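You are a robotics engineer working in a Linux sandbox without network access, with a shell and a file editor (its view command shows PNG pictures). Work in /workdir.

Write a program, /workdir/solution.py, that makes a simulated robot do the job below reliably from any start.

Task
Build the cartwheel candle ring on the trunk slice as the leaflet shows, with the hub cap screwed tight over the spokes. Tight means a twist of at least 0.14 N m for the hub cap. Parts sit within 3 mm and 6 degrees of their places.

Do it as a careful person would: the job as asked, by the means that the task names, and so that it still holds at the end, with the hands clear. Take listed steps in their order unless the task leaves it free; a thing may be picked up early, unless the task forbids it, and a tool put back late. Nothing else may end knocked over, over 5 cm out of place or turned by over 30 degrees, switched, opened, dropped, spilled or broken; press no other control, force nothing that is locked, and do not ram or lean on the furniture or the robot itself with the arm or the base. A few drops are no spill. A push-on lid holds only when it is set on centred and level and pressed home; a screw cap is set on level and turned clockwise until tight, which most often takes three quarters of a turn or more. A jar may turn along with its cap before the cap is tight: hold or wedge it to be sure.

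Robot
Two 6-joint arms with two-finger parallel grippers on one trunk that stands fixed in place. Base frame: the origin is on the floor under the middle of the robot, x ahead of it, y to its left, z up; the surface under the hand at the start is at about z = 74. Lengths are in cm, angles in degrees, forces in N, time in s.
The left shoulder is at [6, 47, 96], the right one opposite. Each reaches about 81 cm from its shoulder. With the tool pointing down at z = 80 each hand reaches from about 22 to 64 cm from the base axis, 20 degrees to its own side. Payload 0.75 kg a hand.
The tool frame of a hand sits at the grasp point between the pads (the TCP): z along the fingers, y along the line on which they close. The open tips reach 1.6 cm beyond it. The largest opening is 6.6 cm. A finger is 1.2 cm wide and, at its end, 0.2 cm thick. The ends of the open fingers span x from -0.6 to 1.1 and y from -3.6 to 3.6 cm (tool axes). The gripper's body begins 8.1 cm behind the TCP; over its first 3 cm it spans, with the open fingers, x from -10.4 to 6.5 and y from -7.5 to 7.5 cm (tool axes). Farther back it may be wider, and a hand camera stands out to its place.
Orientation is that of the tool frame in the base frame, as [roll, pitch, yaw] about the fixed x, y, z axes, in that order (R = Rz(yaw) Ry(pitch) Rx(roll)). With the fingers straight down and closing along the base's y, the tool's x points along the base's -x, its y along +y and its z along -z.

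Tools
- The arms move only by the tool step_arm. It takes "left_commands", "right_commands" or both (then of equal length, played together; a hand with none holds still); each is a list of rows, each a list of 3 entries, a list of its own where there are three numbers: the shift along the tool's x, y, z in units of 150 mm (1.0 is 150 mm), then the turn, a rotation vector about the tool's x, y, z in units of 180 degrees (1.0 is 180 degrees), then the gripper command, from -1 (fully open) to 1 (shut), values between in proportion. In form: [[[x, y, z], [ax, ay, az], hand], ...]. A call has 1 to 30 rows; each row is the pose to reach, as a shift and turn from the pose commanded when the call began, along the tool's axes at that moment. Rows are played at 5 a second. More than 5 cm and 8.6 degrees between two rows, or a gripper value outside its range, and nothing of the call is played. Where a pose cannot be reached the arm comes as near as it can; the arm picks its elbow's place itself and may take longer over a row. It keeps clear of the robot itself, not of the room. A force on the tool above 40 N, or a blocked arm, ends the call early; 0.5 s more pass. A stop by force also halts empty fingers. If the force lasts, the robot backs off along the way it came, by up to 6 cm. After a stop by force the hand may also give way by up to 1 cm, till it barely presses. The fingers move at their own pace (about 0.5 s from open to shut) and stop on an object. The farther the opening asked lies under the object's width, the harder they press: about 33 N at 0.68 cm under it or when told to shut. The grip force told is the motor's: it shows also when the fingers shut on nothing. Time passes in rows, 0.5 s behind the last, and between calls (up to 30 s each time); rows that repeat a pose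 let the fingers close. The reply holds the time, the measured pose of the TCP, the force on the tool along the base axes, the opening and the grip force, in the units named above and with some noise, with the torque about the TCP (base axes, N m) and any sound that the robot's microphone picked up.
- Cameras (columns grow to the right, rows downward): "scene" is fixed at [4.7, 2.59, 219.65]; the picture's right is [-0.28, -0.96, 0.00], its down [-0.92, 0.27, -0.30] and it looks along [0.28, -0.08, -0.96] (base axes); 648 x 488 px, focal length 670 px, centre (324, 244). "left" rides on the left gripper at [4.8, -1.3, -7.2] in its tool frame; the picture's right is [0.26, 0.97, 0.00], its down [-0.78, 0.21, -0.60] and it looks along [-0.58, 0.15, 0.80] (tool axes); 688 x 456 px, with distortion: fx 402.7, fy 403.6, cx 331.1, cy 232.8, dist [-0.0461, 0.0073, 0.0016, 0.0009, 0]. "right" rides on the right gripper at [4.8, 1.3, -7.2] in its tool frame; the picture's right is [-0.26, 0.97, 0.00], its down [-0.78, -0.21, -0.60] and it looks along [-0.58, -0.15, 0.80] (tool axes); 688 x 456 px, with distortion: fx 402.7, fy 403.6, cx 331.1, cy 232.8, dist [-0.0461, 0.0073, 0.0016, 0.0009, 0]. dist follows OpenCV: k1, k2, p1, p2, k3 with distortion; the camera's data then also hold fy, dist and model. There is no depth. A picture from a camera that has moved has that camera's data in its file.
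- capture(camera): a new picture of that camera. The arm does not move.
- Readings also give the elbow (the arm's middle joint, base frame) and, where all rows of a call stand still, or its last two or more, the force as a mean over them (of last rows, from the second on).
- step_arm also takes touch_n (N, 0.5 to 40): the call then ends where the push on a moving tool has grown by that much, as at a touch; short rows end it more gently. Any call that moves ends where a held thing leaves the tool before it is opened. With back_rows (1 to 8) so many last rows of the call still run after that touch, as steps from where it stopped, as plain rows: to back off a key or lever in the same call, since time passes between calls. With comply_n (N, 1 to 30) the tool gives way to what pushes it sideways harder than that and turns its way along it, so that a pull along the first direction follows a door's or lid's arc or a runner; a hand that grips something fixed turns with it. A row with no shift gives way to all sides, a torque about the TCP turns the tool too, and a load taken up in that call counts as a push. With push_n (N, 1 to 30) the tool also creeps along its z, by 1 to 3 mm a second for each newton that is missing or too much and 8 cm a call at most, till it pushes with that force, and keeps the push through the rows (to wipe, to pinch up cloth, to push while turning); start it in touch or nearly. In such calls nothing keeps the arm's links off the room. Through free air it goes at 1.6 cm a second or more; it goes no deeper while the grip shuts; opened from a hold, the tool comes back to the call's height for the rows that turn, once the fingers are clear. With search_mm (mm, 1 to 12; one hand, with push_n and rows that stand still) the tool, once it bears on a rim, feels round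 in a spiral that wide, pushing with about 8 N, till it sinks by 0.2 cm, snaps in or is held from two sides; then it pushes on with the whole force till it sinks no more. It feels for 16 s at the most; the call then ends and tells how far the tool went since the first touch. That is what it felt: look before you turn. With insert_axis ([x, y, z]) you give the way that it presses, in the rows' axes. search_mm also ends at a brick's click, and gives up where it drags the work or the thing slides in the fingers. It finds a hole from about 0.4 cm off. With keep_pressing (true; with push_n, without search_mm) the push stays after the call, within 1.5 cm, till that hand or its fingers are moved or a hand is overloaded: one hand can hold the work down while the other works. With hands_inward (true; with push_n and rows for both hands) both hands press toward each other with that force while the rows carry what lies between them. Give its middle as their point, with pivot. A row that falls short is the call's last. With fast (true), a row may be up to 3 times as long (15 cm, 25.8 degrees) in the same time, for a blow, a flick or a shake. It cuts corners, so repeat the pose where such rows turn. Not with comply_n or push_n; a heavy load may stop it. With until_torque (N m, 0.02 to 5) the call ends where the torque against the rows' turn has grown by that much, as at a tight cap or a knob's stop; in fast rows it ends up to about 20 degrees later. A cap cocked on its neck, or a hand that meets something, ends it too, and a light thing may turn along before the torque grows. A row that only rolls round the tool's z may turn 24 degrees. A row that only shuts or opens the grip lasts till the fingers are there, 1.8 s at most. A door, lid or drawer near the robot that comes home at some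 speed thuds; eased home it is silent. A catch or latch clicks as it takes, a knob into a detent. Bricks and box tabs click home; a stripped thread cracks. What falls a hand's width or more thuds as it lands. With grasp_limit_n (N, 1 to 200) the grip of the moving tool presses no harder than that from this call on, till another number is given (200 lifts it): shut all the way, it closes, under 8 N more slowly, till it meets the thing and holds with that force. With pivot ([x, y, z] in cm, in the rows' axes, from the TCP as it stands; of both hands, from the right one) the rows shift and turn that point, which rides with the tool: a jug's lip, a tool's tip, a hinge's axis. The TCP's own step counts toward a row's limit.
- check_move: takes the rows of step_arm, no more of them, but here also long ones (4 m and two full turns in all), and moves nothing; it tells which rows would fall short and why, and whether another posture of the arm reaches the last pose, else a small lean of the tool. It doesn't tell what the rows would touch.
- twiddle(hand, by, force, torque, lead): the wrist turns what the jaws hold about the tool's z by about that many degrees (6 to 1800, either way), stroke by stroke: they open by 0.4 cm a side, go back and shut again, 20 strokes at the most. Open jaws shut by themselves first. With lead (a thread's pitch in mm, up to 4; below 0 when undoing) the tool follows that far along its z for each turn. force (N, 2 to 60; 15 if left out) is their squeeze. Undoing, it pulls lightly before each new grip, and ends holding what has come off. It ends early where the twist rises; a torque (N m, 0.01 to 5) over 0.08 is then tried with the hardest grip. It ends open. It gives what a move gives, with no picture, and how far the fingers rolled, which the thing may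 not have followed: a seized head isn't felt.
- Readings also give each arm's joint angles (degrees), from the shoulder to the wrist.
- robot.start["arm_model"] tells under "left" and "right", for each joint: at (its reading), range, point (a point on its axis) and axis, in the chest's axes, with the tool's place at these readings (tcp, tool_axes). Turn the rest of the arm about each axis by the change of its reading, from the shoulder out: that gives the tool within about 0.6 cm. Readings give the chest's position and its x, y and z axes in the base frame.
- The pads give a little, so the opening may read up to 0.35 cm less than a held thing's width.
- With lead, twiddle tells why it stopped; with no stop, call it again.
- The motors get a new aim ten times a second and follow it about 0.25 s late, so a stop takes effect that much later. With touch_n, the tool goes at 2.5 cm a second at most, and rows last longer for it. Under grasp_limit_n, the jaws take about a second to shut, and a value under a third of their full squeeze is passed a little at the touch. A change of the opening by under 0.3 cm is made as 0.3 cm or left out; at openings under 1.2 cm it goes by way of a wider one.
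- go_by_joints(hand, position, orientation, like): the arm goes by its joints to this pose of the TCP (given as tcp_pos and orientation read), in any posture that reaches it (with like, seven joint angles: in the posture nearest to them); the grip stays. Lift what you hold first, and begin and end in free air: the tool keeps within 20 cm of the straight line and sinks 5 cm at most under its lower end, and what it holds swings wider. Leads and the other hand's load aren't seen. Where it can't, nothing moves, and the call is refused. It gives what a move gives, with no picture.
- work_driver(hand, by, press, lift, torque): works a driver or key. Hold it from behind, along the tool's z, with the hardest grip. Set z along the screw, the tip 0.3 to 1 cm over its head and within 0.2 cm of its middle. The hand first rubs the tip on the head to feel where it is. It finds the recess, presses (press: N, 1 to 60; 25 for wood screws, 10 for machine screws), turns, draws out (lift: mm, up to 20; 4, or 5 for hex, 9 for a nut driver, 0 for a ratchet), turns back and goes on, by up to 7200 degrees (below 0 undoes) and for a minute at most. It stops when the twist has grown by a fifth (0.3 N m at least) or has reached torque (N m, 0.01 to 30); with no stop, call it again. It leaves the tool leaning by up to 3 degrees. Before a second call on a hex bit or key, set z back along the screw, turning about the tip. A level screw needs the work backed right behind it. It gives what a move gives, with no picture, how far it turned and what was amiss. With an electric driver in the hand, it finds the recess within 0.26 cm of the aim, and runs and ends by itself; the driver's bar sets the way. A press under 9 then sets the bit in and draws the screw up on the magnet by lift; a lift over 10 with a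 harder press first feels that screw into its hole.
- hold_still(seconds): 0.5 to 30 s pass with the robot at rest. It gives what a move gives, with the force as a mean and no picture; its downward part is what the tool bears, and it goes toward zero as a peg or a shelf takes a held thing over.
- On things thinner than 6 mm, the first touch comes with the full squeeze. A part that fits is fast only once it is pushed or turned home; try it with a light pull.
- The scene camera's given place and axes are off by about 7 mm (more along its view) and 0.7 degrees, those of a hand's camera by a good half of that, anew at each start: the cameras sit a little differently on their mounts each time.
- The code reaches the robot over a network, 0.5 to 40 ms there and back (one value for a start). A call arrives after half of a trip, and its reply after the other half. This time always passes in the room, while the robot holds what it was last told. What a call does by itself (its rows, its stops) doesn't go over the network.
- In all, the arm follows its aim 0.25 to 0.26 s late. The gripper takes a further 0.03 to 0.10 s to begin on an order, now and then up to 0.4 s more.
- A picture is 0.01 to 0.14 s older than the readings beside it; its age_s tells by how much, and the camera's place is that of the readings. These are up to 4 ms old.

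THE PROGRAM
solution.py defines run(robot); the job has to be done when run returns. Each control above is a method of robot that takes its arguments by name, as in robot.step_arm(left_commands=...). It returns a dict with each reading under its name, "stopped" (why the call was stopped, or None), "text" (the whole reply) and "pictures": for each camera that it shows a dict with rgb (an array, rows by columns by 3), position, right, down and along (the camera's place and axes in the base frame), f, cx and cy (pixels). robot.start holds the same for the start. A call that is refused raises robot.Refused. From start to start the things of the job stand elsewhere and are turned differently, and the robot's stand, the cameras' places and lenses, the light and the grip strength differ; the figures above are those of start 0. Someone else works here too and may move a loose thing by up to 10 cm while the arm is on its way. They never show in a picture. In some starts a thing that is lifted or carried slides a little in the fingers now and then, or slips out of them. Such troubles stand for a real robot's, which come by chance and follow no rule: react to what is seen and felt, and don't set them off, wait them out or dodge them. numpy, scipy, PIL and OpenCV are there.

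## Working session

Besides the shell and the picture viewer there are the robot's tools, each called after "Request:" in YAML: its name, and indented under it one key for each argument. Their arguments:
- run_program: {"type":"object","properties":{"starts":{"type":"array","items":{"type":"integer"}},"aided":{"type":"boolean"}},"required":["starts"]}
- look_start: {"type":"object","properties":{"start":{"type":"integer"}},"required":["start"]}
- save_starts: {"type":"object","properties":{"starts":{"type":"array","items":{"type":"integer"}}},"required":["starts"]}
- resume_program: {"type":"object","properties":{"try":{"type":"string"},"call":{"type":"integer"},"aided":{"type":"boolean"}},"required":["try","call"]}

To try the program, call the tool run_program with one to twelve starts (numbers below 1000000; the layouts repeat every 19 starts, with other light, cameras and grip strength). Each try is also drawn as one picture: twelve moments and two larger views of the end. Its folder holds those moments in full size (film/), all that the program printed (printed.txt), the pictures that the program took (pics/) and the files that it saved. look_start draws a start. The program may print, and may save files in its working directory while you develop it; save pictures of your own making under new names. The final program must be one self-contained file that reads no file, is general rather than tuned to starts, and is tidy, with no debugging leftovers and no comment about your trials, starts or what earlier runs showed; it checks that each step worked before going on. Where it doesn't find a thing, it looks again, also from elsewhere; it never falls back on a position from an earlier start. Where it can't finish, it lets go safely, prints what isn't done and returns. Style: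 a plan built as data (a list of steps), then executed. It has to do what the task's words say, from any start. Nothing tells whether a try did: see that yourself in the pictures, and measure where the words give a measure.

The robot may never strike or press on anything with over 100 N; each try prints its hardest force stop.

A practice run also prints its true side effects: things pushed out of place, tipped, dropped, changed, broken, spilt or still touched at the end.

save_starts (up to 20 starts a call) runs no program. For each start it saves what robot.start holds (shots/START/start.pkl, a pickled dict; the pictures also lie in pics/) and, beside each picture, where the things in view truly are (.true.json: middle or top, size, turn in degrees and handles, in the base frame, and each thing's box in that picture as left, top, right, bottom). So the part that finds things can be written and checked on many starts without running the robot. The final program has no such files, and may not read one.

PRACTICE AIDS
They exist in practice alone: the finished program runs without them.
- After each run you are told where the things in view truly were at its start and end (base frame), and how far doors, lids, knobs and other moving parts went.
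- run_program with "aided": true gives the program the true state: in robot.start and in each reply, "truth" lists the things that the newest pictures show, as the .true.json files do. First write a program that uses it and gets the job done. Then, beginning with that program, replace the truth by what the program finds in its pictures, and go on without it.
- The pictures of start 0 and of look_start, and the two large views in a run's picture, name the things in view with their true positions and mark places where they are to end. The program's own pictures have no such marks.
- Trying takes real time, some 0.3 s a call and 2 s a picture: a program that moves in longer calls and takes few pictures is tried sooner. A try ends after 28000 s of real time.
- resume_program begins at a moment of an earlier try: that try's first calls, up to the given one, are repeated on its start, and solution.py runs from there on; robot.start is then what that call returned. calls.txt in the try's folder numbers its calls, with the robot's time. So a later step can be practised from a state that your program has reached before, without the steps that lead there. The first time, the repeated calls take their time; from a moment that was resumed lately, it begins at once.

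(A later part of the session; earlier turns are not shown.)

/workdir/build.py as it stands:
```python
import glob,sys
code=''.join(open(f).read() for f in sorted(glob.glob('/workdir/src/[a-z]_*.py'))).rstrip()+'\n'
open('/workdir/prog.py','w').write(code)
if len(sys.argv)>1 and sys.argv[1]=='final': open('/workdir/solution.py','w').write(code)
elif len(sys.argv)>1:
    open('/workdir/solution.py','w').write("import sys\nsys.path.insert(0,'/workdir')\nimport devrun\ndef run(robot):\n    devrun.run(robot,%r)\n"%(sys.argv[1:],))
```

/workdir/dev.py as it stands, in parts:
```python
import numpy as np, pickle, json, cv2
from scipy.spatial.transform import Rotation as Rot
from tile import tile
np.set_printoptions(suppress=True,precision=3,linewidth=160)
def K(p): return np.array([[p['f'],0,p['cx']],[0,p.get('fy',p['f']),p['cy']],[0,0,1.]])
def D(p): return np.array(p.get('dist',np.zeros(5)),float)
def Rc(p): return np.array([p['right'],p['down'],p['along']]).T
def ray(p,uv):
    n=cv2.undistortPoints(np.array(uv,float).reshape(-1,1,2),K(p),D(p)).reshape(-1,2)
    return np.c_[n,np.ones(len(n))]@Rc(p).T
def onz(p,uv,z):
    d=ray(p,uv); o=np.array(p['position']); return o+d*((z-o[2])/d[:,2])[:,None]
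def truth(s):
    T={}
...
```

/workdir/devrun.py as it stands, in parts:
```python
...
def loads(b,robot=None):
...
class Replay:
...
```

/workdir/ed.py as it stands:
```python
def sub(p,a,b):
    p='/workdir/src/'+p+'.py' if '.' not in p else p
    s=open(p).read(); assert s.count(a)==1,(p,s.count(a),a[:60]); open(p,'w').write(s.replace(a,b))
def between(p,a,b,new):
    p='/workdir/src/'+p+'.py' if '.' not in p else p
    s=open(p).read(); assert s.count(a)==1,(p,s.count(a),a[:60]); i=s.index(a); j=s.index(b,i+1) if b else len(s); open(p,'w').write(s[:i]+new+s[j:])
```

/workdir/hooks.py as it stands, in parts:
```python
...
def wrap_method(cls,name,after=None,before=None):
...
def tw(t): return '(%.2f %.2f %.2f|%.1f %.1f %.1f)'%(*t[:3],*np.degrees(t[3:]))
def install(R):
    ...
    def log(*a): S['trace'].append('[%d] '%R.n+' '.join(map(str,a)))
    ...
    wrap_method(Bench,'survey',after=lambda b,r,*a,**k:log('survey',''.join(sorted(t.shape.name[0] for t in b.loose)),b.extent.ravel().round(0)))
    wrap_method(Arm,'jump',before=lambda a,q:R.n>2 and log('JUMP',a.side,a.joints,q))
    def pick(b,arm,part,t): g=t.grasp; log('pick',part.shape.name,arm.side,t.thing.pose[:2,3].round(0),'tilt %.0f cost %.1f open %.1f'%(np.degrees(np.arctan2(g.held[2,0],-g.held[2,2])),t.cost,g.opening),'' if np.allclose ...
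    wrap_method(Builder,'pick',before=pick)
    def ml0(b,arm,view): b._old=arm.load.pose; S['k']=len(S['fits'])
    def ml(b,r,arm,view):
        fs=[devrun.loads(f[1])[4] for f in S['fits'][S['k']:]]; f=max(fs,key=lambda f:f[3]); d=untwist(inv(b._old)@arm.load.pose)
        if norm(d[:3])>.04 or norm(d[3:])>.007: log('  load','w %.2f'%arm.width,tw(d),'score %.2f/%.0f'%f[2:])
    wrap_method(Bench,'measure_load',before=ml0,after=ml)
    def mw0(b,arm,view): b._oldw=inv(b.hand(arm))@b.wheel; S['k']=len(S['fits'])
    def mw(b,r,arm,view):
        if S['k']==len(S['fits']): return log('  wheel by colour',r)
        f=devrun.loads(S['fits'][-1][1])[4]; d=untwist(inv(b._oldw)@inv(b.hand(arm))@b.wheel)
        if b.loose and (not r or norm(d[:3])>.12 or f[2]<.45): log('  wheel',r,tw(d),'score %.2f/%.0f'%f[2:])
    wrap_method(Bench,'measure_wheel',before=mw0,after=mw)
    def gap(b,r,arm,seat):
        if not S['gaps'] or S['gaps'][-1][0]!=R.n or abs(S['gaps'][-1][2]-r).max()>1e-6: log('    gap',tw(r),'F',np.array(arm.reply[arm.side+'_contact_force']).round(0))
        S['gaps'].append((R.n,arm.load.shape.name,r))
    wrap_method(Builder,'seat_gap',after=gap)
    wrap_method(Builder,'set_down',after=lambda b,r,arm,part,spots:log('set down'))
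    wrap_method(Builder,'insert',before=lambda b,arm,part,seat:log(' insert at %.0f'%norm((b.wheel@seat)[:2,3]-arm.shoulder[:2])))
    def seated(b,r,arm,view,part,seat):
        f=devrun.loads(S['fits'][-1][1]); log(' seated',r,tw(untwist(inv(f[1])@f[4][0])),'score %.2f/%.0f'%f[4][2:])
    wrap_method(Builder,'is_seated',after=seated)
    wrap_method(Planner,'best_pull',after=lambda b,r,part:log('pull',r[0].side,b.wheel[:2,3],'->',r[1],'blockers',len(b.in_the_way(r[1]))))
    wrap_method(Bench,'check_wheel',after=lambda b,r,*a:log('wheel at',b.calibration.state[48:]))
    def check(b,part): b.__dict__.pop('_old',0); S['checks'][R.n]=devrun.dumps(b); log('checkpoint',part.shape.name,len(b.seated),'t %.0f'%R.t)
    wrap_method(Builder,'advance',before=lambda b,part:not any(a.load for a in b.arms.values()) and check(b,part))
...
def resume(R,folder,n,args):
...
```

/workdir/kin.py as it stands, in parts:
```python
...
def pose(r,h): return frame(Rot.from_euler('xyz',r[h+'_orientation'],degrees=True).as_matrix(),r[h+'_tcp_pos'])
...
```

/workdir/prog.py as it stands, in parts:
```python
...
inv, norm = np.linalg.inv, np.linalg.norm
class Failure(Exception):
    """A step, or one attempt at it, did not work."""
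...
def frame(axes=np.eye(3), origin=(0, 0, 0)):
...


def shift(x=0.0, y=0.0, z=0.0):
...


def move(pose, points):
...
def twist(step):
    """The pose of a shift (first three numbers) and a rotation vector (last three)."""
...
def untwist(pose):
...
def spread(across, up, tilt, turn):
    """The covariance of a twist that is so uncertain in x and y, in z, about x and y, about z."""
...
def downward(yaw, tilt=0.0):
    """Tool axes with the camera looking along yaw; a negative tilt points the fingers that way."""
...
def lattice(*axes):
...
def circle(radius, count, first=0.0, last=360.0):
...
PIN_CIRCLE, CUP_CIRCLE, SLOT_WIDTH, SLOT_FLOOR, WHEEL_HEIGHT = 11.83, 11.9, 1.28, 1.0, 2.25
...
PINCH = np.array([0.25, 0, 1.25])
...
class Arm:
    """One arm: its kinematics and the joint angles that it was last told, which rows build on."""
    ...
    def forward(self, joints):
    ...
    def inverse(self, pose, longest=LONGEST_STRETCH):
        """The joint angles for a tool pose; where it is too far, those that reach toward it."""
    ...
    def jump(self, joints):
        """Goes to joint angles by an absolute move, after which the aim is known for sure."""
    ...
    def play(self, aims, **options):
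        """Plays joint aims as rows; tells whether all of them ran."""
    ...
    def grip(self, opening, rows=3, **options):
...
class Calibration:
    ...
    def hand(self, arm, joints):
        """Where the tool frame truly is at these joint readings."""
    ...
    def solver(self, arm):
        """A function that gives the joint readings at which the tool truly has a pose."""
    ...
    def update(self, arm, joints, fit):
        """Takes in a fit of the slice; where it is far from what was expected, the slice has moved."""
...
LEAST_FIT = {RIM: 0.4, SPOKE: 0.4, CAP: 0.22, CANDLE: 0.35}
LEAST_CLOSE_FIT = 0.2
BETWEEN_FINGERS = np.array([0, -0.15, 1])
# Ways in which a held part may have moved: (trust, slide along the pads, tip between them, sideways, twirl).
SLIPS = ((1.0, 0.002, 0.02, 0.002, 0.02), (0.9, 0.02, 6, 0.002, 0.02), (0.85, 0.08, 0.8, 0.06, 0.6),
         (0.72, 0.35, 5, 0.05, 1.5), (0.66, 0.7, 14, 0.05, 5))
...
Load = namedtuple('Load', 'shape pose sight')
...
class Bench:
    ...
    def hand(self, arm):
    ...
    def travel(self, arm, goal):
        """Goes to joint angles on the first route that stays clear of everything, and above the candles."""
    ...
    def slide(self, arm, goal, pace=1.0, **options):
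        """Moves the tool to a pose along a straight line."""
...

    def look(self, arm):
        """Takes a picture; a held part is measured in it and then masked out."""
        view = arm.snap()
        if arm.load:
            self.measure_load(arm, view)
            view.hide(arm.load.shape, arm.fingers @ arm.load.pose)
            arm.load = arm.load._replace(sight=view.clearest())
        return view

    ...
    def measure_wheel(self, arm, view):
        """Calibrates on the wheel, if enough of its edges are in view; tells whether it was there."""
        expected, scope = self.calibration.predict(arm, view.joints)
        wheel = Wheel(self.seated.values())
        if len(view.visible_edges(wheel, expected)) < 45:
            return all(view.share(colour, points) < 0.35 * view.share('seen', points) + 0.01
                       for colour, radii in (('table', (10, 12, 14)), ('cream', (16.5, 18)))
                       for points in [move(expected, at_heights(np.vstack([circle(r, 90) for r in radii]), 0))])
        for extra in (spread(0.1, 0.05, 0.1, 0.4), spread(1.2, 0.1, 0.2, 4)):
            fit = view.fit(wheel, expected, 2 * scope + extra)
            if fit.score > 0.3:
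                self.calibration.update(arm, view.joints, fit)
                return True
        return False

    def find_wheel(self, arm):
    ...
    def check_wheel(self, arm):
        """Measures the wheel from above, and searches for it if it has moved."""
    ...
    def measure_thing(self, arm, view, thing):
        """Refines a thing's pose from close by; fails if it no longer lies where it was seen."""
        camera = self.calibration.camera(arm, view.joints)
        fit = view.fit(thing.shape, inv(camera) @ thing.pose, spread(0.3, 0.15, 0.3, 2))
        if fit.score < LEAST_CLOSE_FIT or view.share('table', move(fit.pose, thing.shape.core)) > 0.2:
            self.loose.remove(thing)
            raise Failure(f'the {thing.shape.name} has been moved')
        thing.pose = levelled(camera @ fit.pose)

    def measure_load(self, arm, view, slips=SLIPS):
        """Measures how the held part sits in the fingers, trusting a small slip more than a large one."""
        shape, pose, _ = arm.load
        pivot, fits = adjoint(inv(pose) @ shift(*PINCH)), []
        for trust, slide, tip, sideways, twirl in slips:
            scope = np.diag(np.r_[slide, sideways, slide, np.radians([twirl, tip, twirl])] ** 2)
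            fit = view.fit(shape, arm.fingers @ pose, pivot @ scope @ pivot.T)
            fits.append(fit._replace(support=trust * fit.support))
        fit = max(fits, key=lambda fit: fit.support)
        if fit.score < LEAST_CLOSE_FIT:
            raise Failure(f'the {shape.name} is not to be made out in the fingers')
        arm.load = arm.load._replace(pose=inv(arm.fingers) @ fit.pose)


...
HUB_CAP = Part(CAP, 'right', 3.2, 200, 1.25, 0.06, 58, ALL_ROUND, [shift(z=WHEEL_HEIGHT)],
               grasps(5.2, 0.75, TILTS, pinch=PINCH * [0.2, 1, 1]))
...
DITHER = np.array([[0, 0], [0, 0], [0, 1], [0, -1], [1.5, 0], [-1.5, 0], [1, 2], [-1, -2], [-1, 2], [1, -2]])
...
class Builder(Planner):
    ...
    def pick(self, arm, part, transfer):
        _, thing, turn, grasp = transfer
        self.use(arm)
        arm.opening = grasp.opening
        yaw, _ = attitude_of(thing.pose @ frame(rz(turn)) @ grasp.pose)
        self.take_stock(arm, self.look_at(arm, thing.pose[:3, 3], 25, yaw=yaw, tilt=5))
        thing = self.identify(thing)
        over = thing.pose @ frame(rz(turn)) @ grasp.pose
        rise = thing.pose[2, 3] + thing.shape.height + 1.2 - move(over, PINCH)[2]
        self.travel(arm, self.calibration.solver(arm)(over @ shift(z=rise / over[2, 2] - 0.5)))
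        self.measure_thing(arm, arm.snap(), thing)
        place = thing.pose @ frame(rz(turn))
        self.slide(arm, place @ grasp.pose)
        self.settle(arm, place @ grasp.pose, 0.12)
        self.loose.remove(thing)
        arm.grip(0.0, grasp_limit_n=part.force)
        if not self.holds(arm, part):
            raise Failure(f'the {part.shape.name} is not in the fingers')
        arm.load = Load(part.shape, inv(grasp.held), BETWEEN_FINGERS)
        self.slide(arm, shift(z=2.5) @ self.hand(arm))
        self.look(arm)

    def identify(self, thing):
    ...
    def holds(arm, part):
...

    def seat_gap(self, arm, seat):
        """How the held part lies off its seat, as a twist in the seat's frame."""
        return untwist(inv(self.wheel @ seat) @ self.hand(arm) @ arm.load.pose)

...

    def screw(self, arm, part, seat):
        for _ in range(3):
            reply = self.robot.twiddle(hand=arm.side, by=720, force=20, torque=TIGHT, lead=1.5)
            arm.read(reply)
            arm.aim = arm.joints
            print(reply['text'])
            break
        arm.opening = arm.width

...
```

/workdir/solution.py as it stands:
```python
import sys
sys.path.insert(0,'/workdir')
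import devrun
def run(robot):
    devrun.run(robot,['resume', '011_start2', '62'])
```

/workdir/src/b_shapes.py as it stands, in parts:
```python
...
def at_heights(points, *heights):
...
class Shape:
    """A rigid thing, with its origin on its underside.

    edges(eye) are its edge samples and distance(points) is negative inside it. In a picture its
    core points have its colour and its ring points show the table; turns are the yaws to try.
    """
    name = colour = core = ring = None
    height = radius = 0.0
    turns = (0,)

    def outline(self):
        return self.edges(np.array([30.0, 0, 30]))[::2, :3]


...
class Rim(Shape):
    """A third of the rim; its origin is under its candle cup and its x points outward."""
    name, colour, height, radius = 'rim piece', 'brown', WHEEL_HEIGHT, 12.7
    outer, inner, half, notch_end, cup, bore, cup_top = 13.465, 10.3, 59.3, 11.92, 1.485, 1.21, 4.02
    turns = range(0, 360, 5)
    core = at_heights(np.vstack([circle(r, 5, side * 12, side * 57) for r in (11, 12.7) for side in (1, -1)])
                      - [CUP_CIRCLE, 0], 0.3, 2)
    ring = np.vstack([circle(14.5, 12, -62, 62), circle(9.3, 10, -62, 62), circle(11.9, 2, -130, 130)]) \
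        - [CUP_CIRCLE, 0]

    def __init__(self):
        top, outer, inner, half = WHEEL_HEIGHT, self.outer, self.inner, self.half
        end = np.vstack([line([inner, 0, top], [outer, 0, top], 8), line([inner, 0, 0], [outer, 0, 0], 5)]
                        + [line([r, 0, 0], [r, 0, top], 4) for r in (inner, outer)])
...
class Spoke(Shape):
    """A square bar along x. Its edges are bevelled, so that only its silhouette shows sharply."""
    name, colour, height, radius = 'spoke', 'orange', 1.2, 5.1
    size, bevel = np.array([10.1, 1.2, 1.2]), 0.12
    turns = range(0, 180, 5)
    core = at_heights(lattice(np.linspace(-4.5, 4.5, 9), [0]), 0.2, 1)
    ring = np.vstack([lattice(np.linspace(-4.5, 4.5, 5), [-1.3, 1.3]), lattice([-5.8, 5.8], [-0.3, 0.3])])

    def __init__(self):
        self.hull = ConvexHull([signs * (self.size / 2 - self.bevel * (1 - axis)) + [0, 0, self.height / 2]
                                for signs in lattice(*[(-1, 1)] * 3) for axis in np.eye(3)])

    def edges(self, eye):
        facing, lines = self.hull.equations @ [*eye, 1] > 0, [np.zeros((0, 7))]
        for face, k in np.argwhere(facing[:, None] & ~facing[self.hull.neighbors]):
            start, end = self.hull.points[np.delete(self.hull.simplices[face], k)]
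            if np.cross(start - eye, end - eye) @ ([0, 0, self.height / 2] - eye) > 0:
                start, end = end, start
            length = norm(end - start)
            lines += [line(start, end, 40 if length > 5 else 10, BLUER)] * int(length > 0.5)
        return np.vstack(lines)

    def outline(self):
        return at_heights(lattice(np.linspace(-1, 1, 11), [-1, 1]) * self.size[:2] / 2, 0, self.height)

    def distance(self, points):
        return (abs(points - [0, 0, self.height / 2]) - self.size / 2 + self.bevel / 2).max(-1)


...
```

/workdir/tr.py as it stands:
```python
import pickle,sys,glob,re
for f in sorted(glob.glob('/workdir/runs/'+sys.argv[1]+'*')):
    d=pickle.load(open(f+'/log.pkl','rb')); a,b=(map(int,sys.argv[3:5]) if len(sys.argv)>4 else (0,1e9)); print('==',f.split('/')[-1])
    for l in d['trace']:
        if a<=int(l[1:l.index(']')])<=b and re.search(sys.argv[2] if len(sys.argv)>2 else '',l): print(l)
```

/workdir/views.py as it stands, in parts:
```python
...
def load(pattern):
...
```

```bash
cd /workdir && cat > e1.py <<'EOF'
from ed import *
sub('b_shapes','''    core points have its colour and its ring points show the table; turns are the yaws to try.
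    """
    name = colour = core = ring = None
    height = radius = 0.0
    turns = (0,)
''','''    core points have its colour and its ring points show the table; turns are the yaws to try.
    Its feet are the points that have to meet their places in its seat.
    """
    name = colour = core = ring = None
    height = radius = 0.0
    turns, feet = (0,), np.zeros((1, 3))
''')
sub('b_shapes','''    turns = range(0, 360, 5)
''','''    turns, feet = range(0, 360, 5), at_heights(circle(PIN_CIRCLE, 2, -96, 96) - [CUP_CIRCLE, 0], 0)
''')
sub('b_shapes','''    turns = range(0, 180, 5)
''','''    turns, feet = range(0, 180, 5), lattice([-4.6, 4.6], [0], [0])
''')
sub('g_handling','''        self.loose.remove(thing)
        arm.grip(0.0, grasp_limit_n=part.force)
''','''        self.loose.remove(thing)
        gap = untwist(inv(place @ grasp.pose) @ self.hand(arm)) * [1, 0, 1, 0, 1, 0]
        arm.grip(0.0, grasp_limit_n=part.force)
''')
sub('g_handling','''        arm.load = Load(part.shape, inv(grasp.held), BETWEEN_FINGERS)
        self.slide(arm, shift(z=2.5) @ self.hand(arm))
        self.look(arm)
''','''        arm.load = Load(part.shape, inv(grasp.held @ twist(gap)), BETWEEN_FINGERS)
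        self.slide(arm, shift(z=2.5) @ self.hand(arm))
        self.look(arm, SLIPS[2:])
''')
sub('e_bench','''    def look(self, arm):
''','''    def look(self, arm, slips=SLIPS):
''')
sub('e_bench','self.measure_load(arm, view)\n','self.measure_load(arm, view, slips)\n')
sub('e_bench','def measure_load(self, arm, view, slips=SLIPS):','def measure_load(self, arm, view, slips):')
sub('e_bench','''        for extra in (spread(0.1, 0.05, 0.1, 0.4), spread(1.2, 0.1, 0.2, 4)):
            fit = view.fit(wheel, expected, 2 * scope + extra)
            if fit.score > 0.3:
                self.calibration.update(arm, view.joints, fit)
                return True
        return False
''','''        fit = view.fit(wheel, expected, 2 * scope + spread(0.1, 0.05, 0.1, 0.4))
        if fit.score < 0.33:
            fit = max(fit, view.fit(wheel, expected, 2 * scope + spread(1.2, 0.1, 0.2, 4)), key=lambda fit: fit.score)
        if fit.score > LEAST_WHEEL_FIT:
            self.calibration.update(arm, view.joints, fit)
        return fit.score > LEAST_WHEEL_FIT
''')
sub('e_bench','LEAST_CLOSE_FIT = 0.2\n','LEAST_CLOSE_FIT, LEAST_WHEEL_FIT = 0.2, 0.23\n')
between('g_handling','    def seat_gap(self, arm, seat):','    def screw(','''    def misfit(self, arm, seat):
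        """How far each foot of the held part lies off its place in a seat, in the seat's frame."""
        feet = arm.load.shape.feet
        return move(inv(self.wheel @ seat) @ self.hand(arm) @ arm.load.pose, feet) - feet

    def inspect(self, arm, part):
        if not self.holds(arm, part):
            raise Failure(f'the {part.shape.name} has slipped out')
        if not self.measure_wheel(arm, self.look(arm)):
            self.slide(arm, shift(z=3) @ self.hand(arm))
            self.check_wheel(arm)
            raise Failure('the slice has been moved')

    def insert(self, arm, part, seat):
        """Lowers the held part into a seat; where it lands on the edge, it is lifted and aimed anew."""
        def tool(x=0.0, y=0.0, z=0.0):
            return self.wheel @ seat @ shift(x, y, z) @ inv(arm.load.pose)

        def height():
            return self.misfit(arm, seat)[:, 2].max()

        self.travel(arm, self.calibration.solver(arm)(tool(z=part.entry + 1.6)))
        self.inspect(arm, part)
        for offset in DITHER * part.play:
            self.slide(arm, tool(*offset, part.entry + 0.7))
            self.inspect(arm, part)
            for _ in range(4):
                self.slide(arm, tool(*offset, part.entry + 0.4))
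                if abs(self.misfit(arm, seat)[:, :2] - offset).max() < 0.6 * part.play:
                    break
            self.slide(arm, tool(*offset, part.entry - 0.55), pace=0.3)
            if height() < part.entry - 0.1:
                self.look(arm)
            if height() < part.entry - 0.2:
                self.slide(arm, tool(*self.misfit(arm, seat).mean(0)[:2], -0.25), pace=0.5)
                if height() < 0.25 or part is HUB_CAP:
                    return
        raise Failure(f'the {part.shape.name} does not go into its seat')

''')
sub('hooks.py','''    def ml0(b,arm,view): b._old''','''    def ml0(b,arm,view,slips): b._old''')
between('hooks.py','    def ml(b,r,arm,view):','    wrap_method(Bench,\'measure_load\'','''    def ml(b,r,arm,view,slips):
        fs=[devrun.loads(f[1])[4] for f in S['fits'][S['k']:]]; k=[np.allclose(inv(arm.fingers)@x[0],arm.load.pose) for x in fs].index(True); d=untwist(shift(*-PINCH)@arm.load.pose@inv(b._old)@shift(*PINCH))
        if norm(d[:3])>.04 or norm(d[3:])>.012: log('  load',k+5-len(fs),'w %.2f'%arm.width,tw(d),'score %.2f/%.0f'%fs[k][2:])
''')
sub('hooks.py',"norm(d[:3])>.12 or f[2]<.45","norm(d[:3])>.15 or f[2]<.3")
between('hooks.py','    def gap(b,r,arm,seat):',"    wrap_method(Builder,'set_down'",'''    def gap(b,r,arm,seat):
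        if not S['gaps'] or abs(S['gaps'][-1][2].ravel()[:3]-r.ravel()[:3]).max()>1e-6: log('    gap',' | '.join('%.2f %.2f %.2f'%tuple(x) for x in r),'F %.0f'%arm.reply[arm.side+'_contact_force'][2])
        S['gaps'].append((R.n,arm.load.shape.name,r))
    wrap_method(Builder,'misfit',after=gap)
''')
EOF
python3 e1.py && python3 build.py resume 014_start2 150 6 && cat devrun.py
```

```text
"""Dev harness: records replies, traces, checkpoints. Not part of the final program."""
import pickle, time, traceback, copyreg, io, sys, os, json
import numpy as np, cv2
import prog
np.set_printoptions(suppress=True,precision=2,linewidth=170)
SHAPES={k:v for k,v in vars(prog).items() if isinstance(v,prog.Shape)}
class Rec:
    def __init__(s,robot,n0=0): s._r=robot; s.start=robot.start; s.Refused=robot.Refused; s.log=[]; s.n=n0; s.t=0
    def __getattr__(s,name):
        f=getattr(s._r,name)
        def call(**kw):
            s.n+=1
            try: r=f(**kw)
            except s.Refused as e: s.log.append((s.n,name,kw,str(e))); raise
            s.log.append((s.n,name,kw,strip(r))); s.t=r.get('t',s.t)
            if r.get('stopped'): print('   [%d] STOP'%s.n,r['stopped'])
            if 'sound' in r.get('text','').lower(): print('   [%d]'%s.n,[l for l in r['text'].split('\n') if 'sound' in l.lower()])
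            return r
        return call
def strip(r): return {**r,'pictures':{k:{a:b for a,b in p.items() if a!='rgb'} for k,p in r.get('pictures',{}).items()}}
class P(pickle.Pickler):
    def persistent_id(s,o):
        if isinstance(o,(Rec,Replay)): return 'robot'
        for k,v in SHAPES.items():
            if o is v: return k
def dumps(o):
    b=io.BytesIO(); P(b).dump(o); return b.getvalue()
def loads(b,robot=None):
    u=pickle.Unpickler(io.BytesIO(b)); u.persistent_load=lambda k:robot if k=='robot' else SHAPES[k]; return u.load()
_maps={}
def picfile(folder,n):
    if folder not in _maps:
        import glob
        caps=[e[0] for e in pickle.load(open(folder+'/log.pkl','rb'))['log'] if e[1]=='capture']
        fs=sorted(glob.glob(folder+'/pics/*.png'),key=lambda f:int(os.path.basename(f).split('_')[0])); _maps[folder]=dict(zip(caps[::-1],fs[::-1]))
    return _maps[folder][n]
def picture(folder,n,cam,meta): return {**meta,'rgb':cv2.imread(picfile(folder,n))[:,:,::-1].copy()}
class Replay:
    class Refused(Exception): pass
    def __init__(s,folder,n0=None):
        d=pickle.load(open(folder+'/log.pkl','rb')); s.folder=folder; s.start=d['start']; s.log=[e for e in d['log'] if n0 is None or e[0]>n0]; s.k=0; s.n=0; s.t=0
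    def __getattr__(s,name):
        def call(**kw):
            if s.k>=len(s.log): raise SystemExit('log ends')
            n,nm,k0,r=s.log[s.k]; s.k+=1; s.n=n
            if nm!=name: raise SystemExit('diverged at %d: %s/%s'%(n,nm,name))
            if isinstance(r,str): raise s.Refused(r)
            s.t=r.get('t',s.t)
            return {**r,'pictures':{c:picture(s.folder,n,c,m) for c,m in r['pictures'].items()}}
        return call
def run(robot,args):
    import hooks
    n0=int(args[2]) if args[0]=='resume' else 0
    R=Rec(robot,n0); S=hooks.install(R); t0=time.time(); c0=time.process_time()
    try:
        if args[0]=='resume': hooks.resume(R,args[1],n0,args[3:])
        else: prog.run(R)
    except Exception: traceback.print_exc(file=sys.stdout)
    finally:
        pickle.dump(dict(start=strip(robot.start),log=R.log,**S),open('log.pkl','wb'))
        print('calls %d pics %d simt %.0f real %.0f cpu %.0f'%(R.n,sum(e[1]=='capture' for e in R.log),R.t,time.time()-t0,time.process_time()-c0))
```

Request:
resume_program:
  try: "014_start2"
  call: 150

```text
start 2: the program ran to its end; ended at 492 s after 234 calls; force stops 0; side effects: none; picture: runs/015_start2/film.png
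truly, at the start (base frame, cm): trunk slice middle [38.0, 6.3, 77.5], turned 178.0 degrees; rim piece middle [27.4, 41.2, 76.0], turned -176.0 degrees; red candle middle [26.6, -20.2, 77.6], turned 134.0 degrees; rim piece middle [38.5, 39.5, 76.0], turned -3.0 degrees; red candle middle [51.0, -33.3, 77.6], turned -99.0 degrees; rim piece middle [53.8, 36.2, 76.0], turned -19.0 degrees; red candle middle [34.1, -28.7, 77.6], turned 142.0 degrees; wheel spoke middle [39.5, -13.8, 74.6], turned 9.0 degrees; wheel spoke middle [40.6, -36.2, 74.6], turned -168.0 degrees; wheel spoke middle [52.3, -14.7, 74.6], turned 151.0 degrees; wheel spoke middle [62.8, -37.7, 74.6], turned -122.0 degrees; wheel spoke middle [41.1, -23.7, 74.6], turned -16.0 degrees; wheel spoke middle [54.3, -28.4, 74.6], turned 168.0 degrees; hub cap middle [27.5, -46.0, 75.3], turned 6.0 degrees; leaflet middle [74.6, 10.3, 87.3], turned -87.0 degrees
truly, at the end (base frame, cm): trunk slice middle [35.0, 0.4, 77.5], turned 179.0 degrees; rim piece middle [27.1, 5.3, 79.4], turned 149.0 degrees; red candle middle [26.6, -20.2, 77.6], turned 134.0 degrees; rim piece middle [43.2, 4.8, 79.4], turned 29.0 degrees; red candle middle [51.0, -33.3, 77.6], turned -99.0 degrees; rim piece middle [34.8, -8.9, 79.4], turned -91.0 degrees; red candle middle [34.1, -28.7, 77.6], turned 142.0 degrees; wheel spoke middle [31.6, -5.4, 79.0], turned 59.0 degrees; wheel spoke middle [38.6, 6.1, 79.0], turned -122.0 degrees; wheel spoke middle [28.3, 0.6, 79.0], turned 178.0 degrees; wheel spoke middle [41.7, 0.2, 79.0], turned 179.0 degrees; wheel spoke middle [38.3, -5.7, 79.0], turned 119.0 degrees; wheel spoke middle [31.8, 6.4, 79.0], turned 118.0 degrees; hub cap middle [27.5, -46.0, 75.3], turned 6.0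 degrees
the candle ring is built
calls 384 pics 56 simt 492 real 362 cpu 11
```

```bash
cd /workdir && python3 tr.py 015 | cut -c1-120
```

```text
== 015_start2
[150] checkpoint spoke 3 t 0
[150] pull right [38.01  6.54] -> [36.01  2.54] blockers 1
[150] pick spoke right [ 40. -13.] tilt 0 cost 1.4 open 3.0 
[159]     settled (0.06 0.04 -0.02|0.0 0.1 -0.1)
[162]  insert at 56
[167]     gap -0.05 -0.19 1.42 | -0.05 -0.16 1.42 F 3
[168]     gap -0.05 -0.09 1.49 | -0.05 -0.14 1.47 F -5
[169]     gap -0.01 -0.11 1.52 | -0.01 -0.11 1.51 F -4
[170]     gap -0.06 -0.05 1.54 | -0.06 -0.01 1.51 F -5
[171]     gap -0.01 0.05 0.93 | -0.01 -0.00 0.93 F 7
[172]   load 3 w 1.08 (0.25 0.00 -0.09|0.6 3.5 -0.7) score 0.68/60
[172]     gap -0.29 0.02 1.19 | -0.30 0.07 0.63 F 7
[175]     gap 0.17 0.16 1.65 | 0.17 0.17 1.72 F -2
[176]     gap -0.17 0.17 1.49 | -0.17 0.18 1.45 F -1
[177]     gap -0.11 0.11 1.51 | -0.11 0.12 1.48 F -1
[178]     gap 0.03 0.10 1.56 | 0.03 0.11 1.58 F -3
[179]     gap -0.02 0.00 0.44 | -0.02 0.01 0.43 F 4
[180]     gap -0.03 0.02 0.47 | -0.03 -0.01 0.42 F 4
[181]     gap 0.02 -0.01 0.01 | 0.02 -0.01 0.03 F 10
[186] wheel at [ 38.14   6.55  77.47 -60.99]
[186]  seated True (0.02 0.01 0.02|-0.2 -0.2 -0.1) score 0.48/33
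[186] checkpoint spoke 4 t 232
[186] pull right [38.14  6.55] -> [36.14  2.55] blockers 0
[191]     settled (-0.00 0.07 0.04|-0.1 -0.1 -0.1)
[198] wheel at [ 36.02   2.98  77.45 -60.94]
[198] checkpoint spoke 4 t 248
[198] pull right [36.02  2.98] -> [36.02 -0.02] blockers 1
[198] pick spoke right [ 53. -14.] tilt 0 cost 2.1 open 3.0 
[203]     settled (0.04 0.05 0.01|0.3 0.2 -0.1)
[206]   load 2 w 1.08 (-0.00 0.00 -0.03|-0.3 0.3 0.8) score 0.51/43
[206]  insert at 55
[208]   load 2 w 1.08 (0.01 -0.00 -0.11|-0.4 -0.6 -0.1) score 0.46/40
[211]     gap -0.11 0.10 1.57 | -0.11 0.11 1.57 F 2
[212]     gap 0.02 0.13 1.68 | 0.02 0.13 1.68 F -4
[213]     gap 0.01 -0.10 1.70 | 0.01 -0.08 1.72 F -4
[214]     gap -0.03 0.12 1.57 | -0.03 0.12 1.54 F 1
[215]     gap -0.02 0.11 1.23 | -0.02 0.07 1.22 F 15
[217]   load 2 w 1.08 (0.02 0.01 -0.05|-0.2 -0.3 -0.1) score 0.55/48
[218]     gap -0.08 0.11 1.59 | -0.08 0.09 1.58 F 2
[219]     gap -0.15 -0.02 1.59 | -0.15 -0.02 1.57 F -5
[220]     gap 0.07 0.22 1.85 | 0.07 0.25 1.91 F -2
[221]     gap -0.06 -0.08 1.27 | -0.06 -0.09 1.25 F 4
[222]     gap 0.01 -0.02 0.85 | 0.01 0.00 0.84 F 11
[223]   load 3 w 1.08 (-0.11 -0.01 0.06|-1.3 8.1 -0.3) score 0.49/43
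[223]     gap 0.10 -0.03 1.20 | 0.00 0.03 -0.11 F 11
[225]   load 1 w 1.08 (-0.01 -0.00 0.00|0.0 -2.0 0.0) score 0.39/34
[226]     gap 0.02 0.14 1.67 | 0.02 0.12 1.67 F 0
[227]     gap 0.02 0.24 1.63 | 0.01 0.29 1.63 F -3
[228]     gap -0.06 0.00 1.54 | -0.06 0.06 1.52 F -3
[229]     gap 0.06 0.09 1.38 | 0.06 0.11 1.39 F 2
[230]     gap 0.08 0.16 1.17 | 0.08 0.15 1.22 F 15
[233]     gap -0.06 -0.10 1.30 | -0.06 -0.05 1.31 F 4
[234]     gap -0.10 -0.17 1.51 | -0.10 -0.16 1.48 F -6
[235]     gap 0.04 0.14 1.73 | 0.04 0.16 1.75 F -6
[236]     gap -0.16 -0.44 1.27 | -0.17 -0.41 1.23 F 3
[237]     gap 0.07 0.11 0.97 | 0.07 0.05 0.98 F 11
[238]   load 3 w 1.08 (0.40 0.00 -0.17|0.8 3.8 -0.1) score 0.68/58
[238]     gap -0.36 0.12 1.28 | -0.38 0.04 0.68 F 11
[241]     gap 0.16 -0.30 1.40 | 0.16 -0.30 1.38 F 3
[242]     gap 0.13 -0.26 1.38 | 0.13 -0.26 1.36 F 2
[243]     gap 0.21 0.03 1.70 | 0.21 0.01 1.70 F -6
[244]     gap 0.16 -0.10 1.30 | 0.16 -0.13 1.30 F -1
[245]     gap 0.27 0.19 1.25 | 0.27 0.19 1.30 F 11
[248]     gap -0.20 0.00 1.51 | -0.20 -0.04 1.49 F 4
[249]     gap -0.00 0.05 1.86 | -0.00 0.09 1.87 F -3
[250]     gap -0.04 -0.10 1.36 | -0.04 -0.11 1.35 F -1
[251]     gap -0.00 -0.02 1.64 | -0.00 -0.03 1.64 F -7
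[252]     gap -0.09 -0.09 0.23 | -0.09 -0.09 0.21 F 3
[253]     gap -0.09 -0.09 0.24 | -0.09 -0.09 0.17 F 3
[254]     gap -0.06 0.01 0.09 | -0.06 0.01 0.07 F 14
[259] wheel at [ 36.04   2.96  77.39 -60.92]
[259]  seated True (-0.03 0.04 -0.12|0.2 -0.1 0.0) score 0.46/42
[259] checkpoint spoke 5 t 324
[259] pull right [36.04  2.96] -> [36.04 -0.04] blockers 0
[264]     settled (0.04 0.05 0.02|0.1 -0.1 -0.4)
[272] wheel at [ 35.18   0.57  77.38 -60.71]
[272] checkpoint spoke 5 t 343
[272] pick spoke right [ 41. -23.] tilt 0 cost 2.1 open 3.0 
[280]     settled (-0.29 0.04 -0.01|-0.1 -0.2 0.3)
[283]   load 2 w 1.08 (-0.02 0.01 -0.04|-0.3 0.1 0.1) score 0.56/45
[283]  insert at 53
[285]   load 4 w 1.08 (0.18 -0.11 0.30|2.8 -0.0 0.1) score 0.66/52
[287]   load 2 w 1.08 (-0.01 -0.02 0.09|-0.1 -0.1 -0.0) score 0.59/43
[288]     gap -0.17 0.09 1.36 | -0.17 0.05 1.35 F 1
[289]     gap -0.06 -0.13 1.76 | -0.06 -0.16 1.75 F 1
[290]     gap -0.10 0.04 1.55 | -0.10 0.00 1.55 F -1
[291]     gap -0.06 -0.07 1.64 | -0.06 -0.09 1.65 F -2
[292]     gap -0.09 -0.03 0.70 | -0.09 -0.07 0.71 F 4
[293]     gap -0.09 -0.03 0.70 | -0.09 -0.07 0.71 F 4
[294]     gap -0.08 0.03 -0.19 | -0.08 0.01 -0.16 F 4
[299] wheel at [ 35.2    0.6   77.36 -60.74]
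[299]  seated True (-0.06 0.07 0.00|-0.0 0.0 -0.2) score 0.60/44
[299] checkpoint spoke 6 t 379
[299] pick spoke right [ 41. -36.] tilt -8 cost 2.6 open 3.0 
[304]     settled (0.03 -0.05 -0.05|-0.2 0.3 0.0)
[307]   load 2 w 1.08 (0.02 0.01 -0.03|-0.4 0.4 -0.3) score 0.65/53
[307]  insert at 63
[312]     gap -0.12 0.04 1.19 | -0.12 -0.01 1.12 F -3
[313]     gap -0.12 0.03 1.44 | -0.12 -0.03 1.36 F -4
[314]     gap -0.17 -0.02 1.25 | -0.17 -0.07 1.21 F -3
[315]     gap -0.18 -0.02 1.49 | -0.18 -0.06 1.42 F -2
[316]     gap -0.07 -0.04 0.38 | -0.08 -0.05 0.31 F 4
[317]   load 2 w 1.08 (-0.01 -0.00 0.07|-0.1 1.6 0.3) score 0.46/40
[317]     gap -0.07 -0.02 0.40 | -0.08 -0.09 0.07 F 4
[318]     gap -0.04 -0.06 -0.02 | -0.04 -0.09 0.02 F -0
[323] wheel at [ 35.17   0.54  77.33 -60.74]
[323]  seated True (0.01 -0.04 -0.01|-0.3 -0.1 -1.3) score 0.39/35
[323] checkpoint spoke 7 t 410
[323] pick spoke right [ 63. -37.] tilt -8 cost 3.3 open 3.0 
[331]     settled (0.12 -0.08 0.19|0.1 0.1 -0.0)
[334]  insert at 60
[339]     gap 0.04 0.06 1.32 | 0.04 0.06 1.32 F 2
[340]     gap -0.05 -0.14 1.40 | -0.05 -0.13 1.36 F -4
[341]     gap 0.06 -0.10 1.26 | 0.06 -0.16 1.27 F -5
[342]     gap 0.19 0.11 1.68 | 0.19 0.09 1.73 F -4
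[343]     gap 0.16 0.06 1.15 | 0.16 0.06 1.22 F 14
[346]     gap 0.17 0.09 1.78 | 0.17 0.10 1.82 F 2
[347]     gap -0.00 -0.19 1.51 | -0.00 -0.24 1.50 F -0
[348]     gap 0.19 0.15 1.63 | 0.19 0.14 1.69 F 2
[349]     gap 0.02 -0.15 1.43 | 0.02 -0.15 1.42 F -1
[350]     gap 0.04 0.03 0.66 | 0.04 0.05 0.68 F 3
[351]     gap 0.05 0.03 0.63 | 0.05 0.05 0.74 F 3
[352]     gap -0.07 0.09 0.05 | -0.07 0.12 0.06 F 5
[357] wheel at [ 35.14   0.54  77.3  -60.8 ]
[357]  seated False (-0.00 0.00 0.00|-0.0 0.0 -0.0) score 0.00/0
[357] checkpoint spoke 8 t 456
[357] pick spoke right [ 55. -28.] tilt -8 cost 3.4 open 3.0 
[365]     settled (-0.08 0.21 0.23|-0.3 -0.1 0.1)
[368]   load 2 w 1.08 (-0.05 -0.01 0.04|0.1 -0.0 0.8) score 0.64/57
[368]  insert at 59
[373]     gap -0.00 0.13 1.51 | -0.00 0.11 1.51 F 0
[374]     gap -0.08 0.11 1.47 | -0.08 0.09 1.45 F 0
[375]     gap -0.05 0.07 1.59 | -0.05 0.07 1.57 F -0
[376]     gap 0.01 -0.04 1.77 | 0.01 -0.04 1.77 F 0
[377]     gap -0.02 0.05 0.89 | -0.03 0.03 0.89 F 4
[378]     gap -0.03 0.04 0.90 | -0.03 0.05 0.88 F 4
[379]     gap 0.00 0.02 0.05 | 0.00 0.01 0.04 F 6
[384] wheel at [ 35.16   0.54  77.31 -60.85]
[384]  seated True (0.01 0.00 0.00|-0.0 -0.2 -0.2) score 0.24/6
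```

```bash
cd /workdir && cat > rp.py <<'EOF'
"""rp.py RUN FROMFOLDER CALL: offline replay collecting Arm.go data"""
from views import *
import hooks
f=glob.glob('runs/'+sys.argv[1]+'*')[0]
R=devrun.Replay(f); G=[]
go=Arm.go
def g(a,route,*r,**k):
    s,aim0,lag=a.joints.copy(),a.aim.copy(),a.lag.copy(); ok=go(a,route,*r,**k); G.append((R.n,a.side,s,route[-1],aim0,a.aim.copy(),a.joints.copy(),lag)); return ok
Arm.go=g
try: hooks.resume(R,sys.argv[2],int(sys.argv[3]),['6'])
except SystemExit as e: print(e)
pickle.dump(G,open('tmp/go.pkl','wb'))
EOF
python3 rp.py 015 014_start2 150; python3 - <<'EOF'
import pickle,numpy as np
np.set_printoptions(suppress=True,precision=2,linewidth=200,sign=' ',floatmode='fixed')
G=pickle.load(open('/workdir/tmp/go.pkl','rb'))
for n,side,s,goal,a0,a1,q,lag in G:
    if 165<=n<=179 or 209<=n<=236: print(n,'want',(goal-s)[[0,1,2,4]],'daim',(a1-a0)[[0,1,2,4]],'got',(q-s)[[0,1,2,4]],'q-aim',(q-a1))
EOF
```

```text
the candle ring is built
165 want [ 0.33  1.10 -0.18 -1.29] daim [ 0.16  0.69 -0.17 -1.54] got [ 0.13  1.33 -0.55 -0.88] q-aim [-0.19  0.52  0.38  0.28  0.68 -0.15]
167 want [ 0.20  0.06  0.43 -0.74] daim [ 0.01  0.20  0.88 -0.49] got [ 0.06  0.16  0.64 -1.00] q-aim [-0.13  0.48  0.14 -0.02  0.17 -0.11]
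168 want [ 0.14 -0.10 -0.21  0.26] daim [ 0.00 -1.46 -0.83  0.60] got [ 0.11  0.04 -0.19  0.26] q-aim [-0.03  1.98  0.78 -0.26 -0.17  0.18]
169 want [ 0.03 -0.14 -0.02  0.00] daim [ 0.01 -0.00  0.26 -0.24] got [ 0.00 -0.02 -0.02 -0.06] q-aim [-0.04  1.95  0.50 -0.27  0.01  0.29]
170 want [ 0.03 -0.11 -0.00  0.06] daim [ 0.00  0.00  0.12  0.24] got [ 0.00 -0.03  0.02  0.11] q-aim [-0.04  1.92  0.40 -0.07 -0.12 -0.08]
171 want [ 0.03  0.71  0.38 -1.24] daim [-0.00  2.25  0.85 -1.69] got [-0.02  0.42  0.40 -1.03] q-aim [-0.06  0.09 -0.05  0.24  0.54  0.00]
173 want [-0.20 -2.99  3.92 -4.42] daim [-0.20 -4.74  3.94 -4.29] got [-0.10 -2.70  4.09 -4.49] q-aim [ 0.04  2.14  0.10 -0.15  0.34 -0.28]
175 want [-0.09 -0.05  0.01 -0.34] daim [ 0.00  0.27 -0.24 -0.39] got [-0.00 -0.05 -0.08 -0.67] q-aim [ 0.04  1.82  0.25  0.17  0.06 -0.23]
176 want [-0.09  0.00  0.09  0.32] daim [-0.00  0.75  0.34  0.55] got [ 0.05 -0.01  0.39  0.32] q-aim [ 0.08  1.06  0.30  0.22 -0.17 -0.09]
177 want [-0.14  0.01 -0.31  0.01] daim [ 0.00  0.15 -0.76 -0.24] got [-0.06  0.03 -0.10 -0.03] q-aim [ 0.02  0.94  0.96  0.22  0.03  0.16]
178 want [-0.08 -0.02 -0.20  0.04] daim [-0.00 -0.48 -0.00  0.13] got [-0.05 -0.01 -0.12 -0.17] q-aim [-0.03  1.41  0.84  0.33 -0.27 -0.15]
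179 want [-0.03  0.82  0.29 -0.99] daim [-0.02  1.96  1.14 -1.65] got [-0.07  1.05  0.32 -1.17] q-aim [-0.08  0.50  0.03  0.24  0.21 -0.36]
209 want [-0.50  1.71 -1.19  0.04] daim [-0.18  1.48 -1.40  0.27] got [-0.29  1.61 -0.91 -0.14] q-aim [ 0.12  0.07  1.30 -0.11 -0.39 -0.03]
211 want [-0.21  0.42 -0.31 -0.07] daim [-0.08  0.36 -0.14 -0.54] got [-0.06  0.46 -0.29 -0.27] q-aim [ 0.13  0.17  1.15 -0.03 -0.11 -0.05]
212 want [-0.14 -0.04 -0.02  0.20] daim [ 0.00 -1.72  0.22  0.33] got [-0.13  0.01 -0.24  0.15] q-aim [ 0.00  1.90  0.69  0.11 -0.30  0.18]
213 want [-0.01 -0.05  0.22  0.05] daim [-0.02 -0.18  0.47 -0.02] got [ 0.01 -0.30  0.53  0.01] q-aim [ 0.03  1.77  0.75 -0.06 -0.27 -0.10]
214 want [-0.02  0.25 -0.31  0.04] daim [ 0.00  1.90 -0.69 -0.02] got [-0.01  0.59 -0.83  0.27] q-aim [ 0.02  0.46  0.61  0.05  0.02 -0.20]
215 want [-0.02  0.43  0.94 -1.41] daim [-0.00  0.77  1.11 -1.48] got [-0.01  0.09  0.49 -0.72] q-aim [ 0.02 -0.22 -0.01  0.24  0.78  0.11]
216 want [-0.00 -0.65 -0.12  0.87] daim [-0.00 -3.05 -1.26  1.90] got [ 0.00 -0.67 -0.28  0.64] q-aim [ 0.02  2.16  0.97  0.25 -0.48  0.07]
218 want [-0.12  0.56 -0.17  0.33] daim [-0.09  2.59 -0.32  0.19] got [-0.04  0.63 -0.24  0.22] q-aim [ 0.07  0.20  1.06 -0.01 -0.46  0.02]
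219 want [-0.08 -0.07  0.07  0.12] daim [ 0.00 -2.04  0.85  0.00] got [ 0.03 -0.04  0.09  0.27] q-aim [ 0.10  2.20  0.30  0.17 -0.19  0.28]
220 want [-0.11 -0.03 -0.02 -0.15] daim [ 0.00  0.53 -0.58 -0.58] got [-0.03 -0.24 -0.13 -0.47] q-aim [ 0.07  1.42  0.76 -0.02 -0.07  0.12]
221 want [-0.08  0.21  0.10  0.32] daim [ 0.00  1.48  0.58  0.58] got [-0.05  0.61  0.05  0.35] q-aim [ 0.02  0.56  0.23 -0.13 -0.31 -0.06]
222 want [-0.03  0.37  0.47 -1.22] daim [-0.02  0.77  0.42 -1.77] got [-0.05  0.28  0.29 -0.87] q-aim [-0.01  0.07  0.10 -0.03  0.59  0.05]
224 want [ 3.26 -2.45  2.73 -1.81] daim [ 3.20 -4.55  2.55 -1.60] got [ 3.28 -2.30  2.38 -1.93] q-aim [ 0.07  2.32 -0.07  0.15  0.26  0.04]
226 want [-0.70  0.63 -0.69  0.93] daim [-0.62  2.80 -1.89  1.53] got [-0.68  0.88 -1.28  1.37] q-aim [ 0.01  0.40  0.54 -0.13  0.10  0.29]
227 want [-0.02 -0.25  0.58 -0.44] daim [-0.03 -2.07  0.99 -0.67] got [ 0.02  0.04  0.01 -0.36] q-aim [ 0.06  2.52 -0.43  0.03  0.41 -0.08]
228 want [-0.04 -0.29  0.57 -0.08] daim [ 0.01 -0.00  0.16  0.00] got [-0.05 -0.49  1.13 -0.61] q-aim [-0.00  2.02  0.54  0.27 -0.20 -0.43]
229 want [ 0.01  0.20 -0.56  0.53] daim [-0.02  1.97 -0.99  0.51] got [-0.01  0.44 -0.53  0.14] q-aim [ 0.01  0.49  0.99  0.05 -0.57 -0.17]
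230 want [ 0.02  0.55  0.38 -0.79] daim [-0.00  0.78  1.23 -1.69] got [ 0.02 -0.01  0.41 -0.74] q-aim [ 0.04 -0.30  0.17 -0.19  0.38 -0.00]
231 want [-0.04 -0.69 -0.16  1.30] daim [-0.01 -3.22 -0.96  2.02] got [-0.05 -0.87 -0.04  0.95] q-aim [ 0.00  2.04  1.09 -0.09 -0.69  0.01]
233 want [-0.04  0.37  0.16 -0.20] daim [-0.05  2.32  1.11 -1.24] got [ 0.02  0.42  0.70 -0.89] q-aim [ 0.06  0.15  0.68 -0.17 -0.33  0.08]
234 want [-0.05 -0.05 -0.54  0.68] daim [ 0.01 -1.92 -0.84  0.83] got [-0.01  0.03 -0.44  0.88] q-aim [ 0.05  2.09  1.08 -0.07 -0.29 -0.12]
235 want [-0.05 -0.08 -0.10 -0.19] daim [-0.00 -0.14 -0.04 -0.83] got [-0.02 -0.14 -0.22 -0.50] q-aim [ 0.03  2.09  0.90  0.07  0.04 -0.09]
236 want [-0.02  0.06  0.12  0.31] daim [-0.01  2.06  0.88  0.76] got [-0.00 -0.00  0.99  0.18] q-aim [ 0.04  0.03  1.02  0.04 -0.54 -0.20]
```

```bash
cd /workdir && cat > exp1.py <<'EOF'
import sys
sys.path.insert(0,'/workdir')
import pickle, prog
from prog import *
def run(robot):
    arm=Arm(robot,'right'); out=[]
    rng=np.random.default_rng(0)
    base=frame(downward(70),(32,2,86))
    arm.jump(arm.inverse(shift(z=6)@base))
    def to(z,o): return arm.inverse(shift(*o,z)@base)
    def rec(tag,goal): out.append((tag,goal,arm.aim.copy(),arm.joints.copy(),(arm.forward(arm.joints)-arm.forward(goal))[:3,3]))
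    for rep in range(8):
        for v,(rows,holds) in enumerate(((1,1),(5,1),(1,5),(12,1))):
            o=rng.normal(0,.3,2)
            arm.go([to(2.2,o)]); rec((v,'top'),to(2.2,o))
            arm.go([to(1.5,o)]); rec((v,0),to(1.5,o))
            for k,z in enumerate((1.0,0.5,0.0)):
                goal=to(z,o); d=goal-arm.joints; d[[0,3,5]]=0
                aim=arm.aim+d; aim[[0,3,5]]=goal[[0,3,5]]
                arm.play(list(np.linspace(arm.aim,aim,rows+1)[1:])+[aim]*holds); rec((v,k+1),goal)
    pickle.dump(out,open('exp.pkl','wb'))
EOF
cp exp1.py solution.py
```

```text
(no output)
```

Request:
run_program:
  starts: [2]

```text
start 2: the program crashed; ended at 0 s after 1 calls; force stops 0; side effects: none; picture: runs/016_start2/film.png
truly, at the start (base frame, cm): trunk slice middle [38.0, 6.3, 77.5], turned 178.0 degrees; rim piece middle [27.4, 41.2, 76.0], turned -176.0 degrees; red candle middle [26.6, -20.2, 77.6], turned 134.0 degrees; rim piece middle [38.5, 39.5, 76.0], turned -3.0 degrees; red candle middle [51.0, -33.3, 77.6], turned -99.0 degrees; rim piece middle [53.8, 36.2, 76.0], turned -19.0 degrees; red candle middle [34.1, -28.7, 77.6], turned 142.0 degrees; wheel spoke middle [39.5, -13.8, 74.6], turned 9.0 degrees; wheel spoke middle [40.6, -36.2, 74.6], turned -168.0 degrees; wheel spoke middle [52.3, -14.7, 74.6], turned 151.0 degrees; wheel spoke middle [62.8, -37.7, 74.6], turned -122.0 degrees; wheel spoke middle [41.1, -23.7, 74.6], turned -16.0 degrees; wheel spoke middle [54.3, -28.4, 74.6], turned 168.0 degrees; hub cap middle [27.5, -46.0, 75.3], turned 6.0 degrees; leaflet middle [74.6, 10.3, 87.3], turned -87.0 degrees
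truly, at the end (base frame, cm): trunk slice middle [38.0, 6.3, 77.5], turned 178.0 degrees; rim piece middle [27.4, 41.2, 76.0], turned -176.0 degrees; red candle middle [26.6, -20.2, 77.6], turned 134.0 degrees; rim piece middle [38.5, 39.5, 76.0], turned -3.0 degrees; red candle middle [51.0, -33.3, 77.6], turned -99.0 degrees; rim piece middle [53.8, 36.2, 76.0], turned -19.0 degrees; red candle middle [34.1, -28.7, 77.6], turned 142.0 degrees; wheel spoke middle [39.5, -13.8, 74.6], turned 9.0 degrees; wheel spoke middle [40.6, -36.2, 74.6], turned -168.0 degrees; wheel spoke middle [52.3, -14.7, 74.6], turned 151.0 degrees; wheel spoke middle [62.8, -37.7, 74.6], turned -122.0 degrees; wheel spoke middle [41.1, -23.7, 74.6], turned -16.0 degrees; wheel spoke middle [54.3, -28.4, 74.6], turned 168.0 degrees; hub cap middle [27.5, -46.0, 75.3], turned 6.0 degrees; leaflet middle [74.6, 10.3, 87.3], turned -87.0 degrees
Traceback (most recent call last):
  File "solution.py", line 9, in run
    arm.jump(arm.inverse(shift(z=6)@base))
    ~~~~~~~~^^^^^^^^^^^^^^^^^^^^^^^^^^^^^^
  File "/workdir/prog.py", line 662, in jump
    self.read(self.robot.go_by_joints(hand=self.side, position=pose[:3, 3].tolist(), orientation=angles.tolist()))
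              ~~~~~~~~~~~~~~~~~~~~~~~^^^^^^^^^^^^^^^^^^^^^^^^^^^^^^^^^^^^^^^^^^^^^^^^^^^^^^^^^^^^^^^^^^^^^^^^^^^^
Refused: it found no way there; nothing moved
```

```bash
cd /workdir && sed -i "s/    arm=Arm(robot,'right'); out=\[\]/    arm=Arm(robot,'right'); out=[]; l=Arm(robot,'left'); l.jump(l.inverse(Bench.parking(l)))/; s/(32,2,86)/(32,2,88)/" exp1.py && cp exp1.py solution.py
```

```text
(no output)
```

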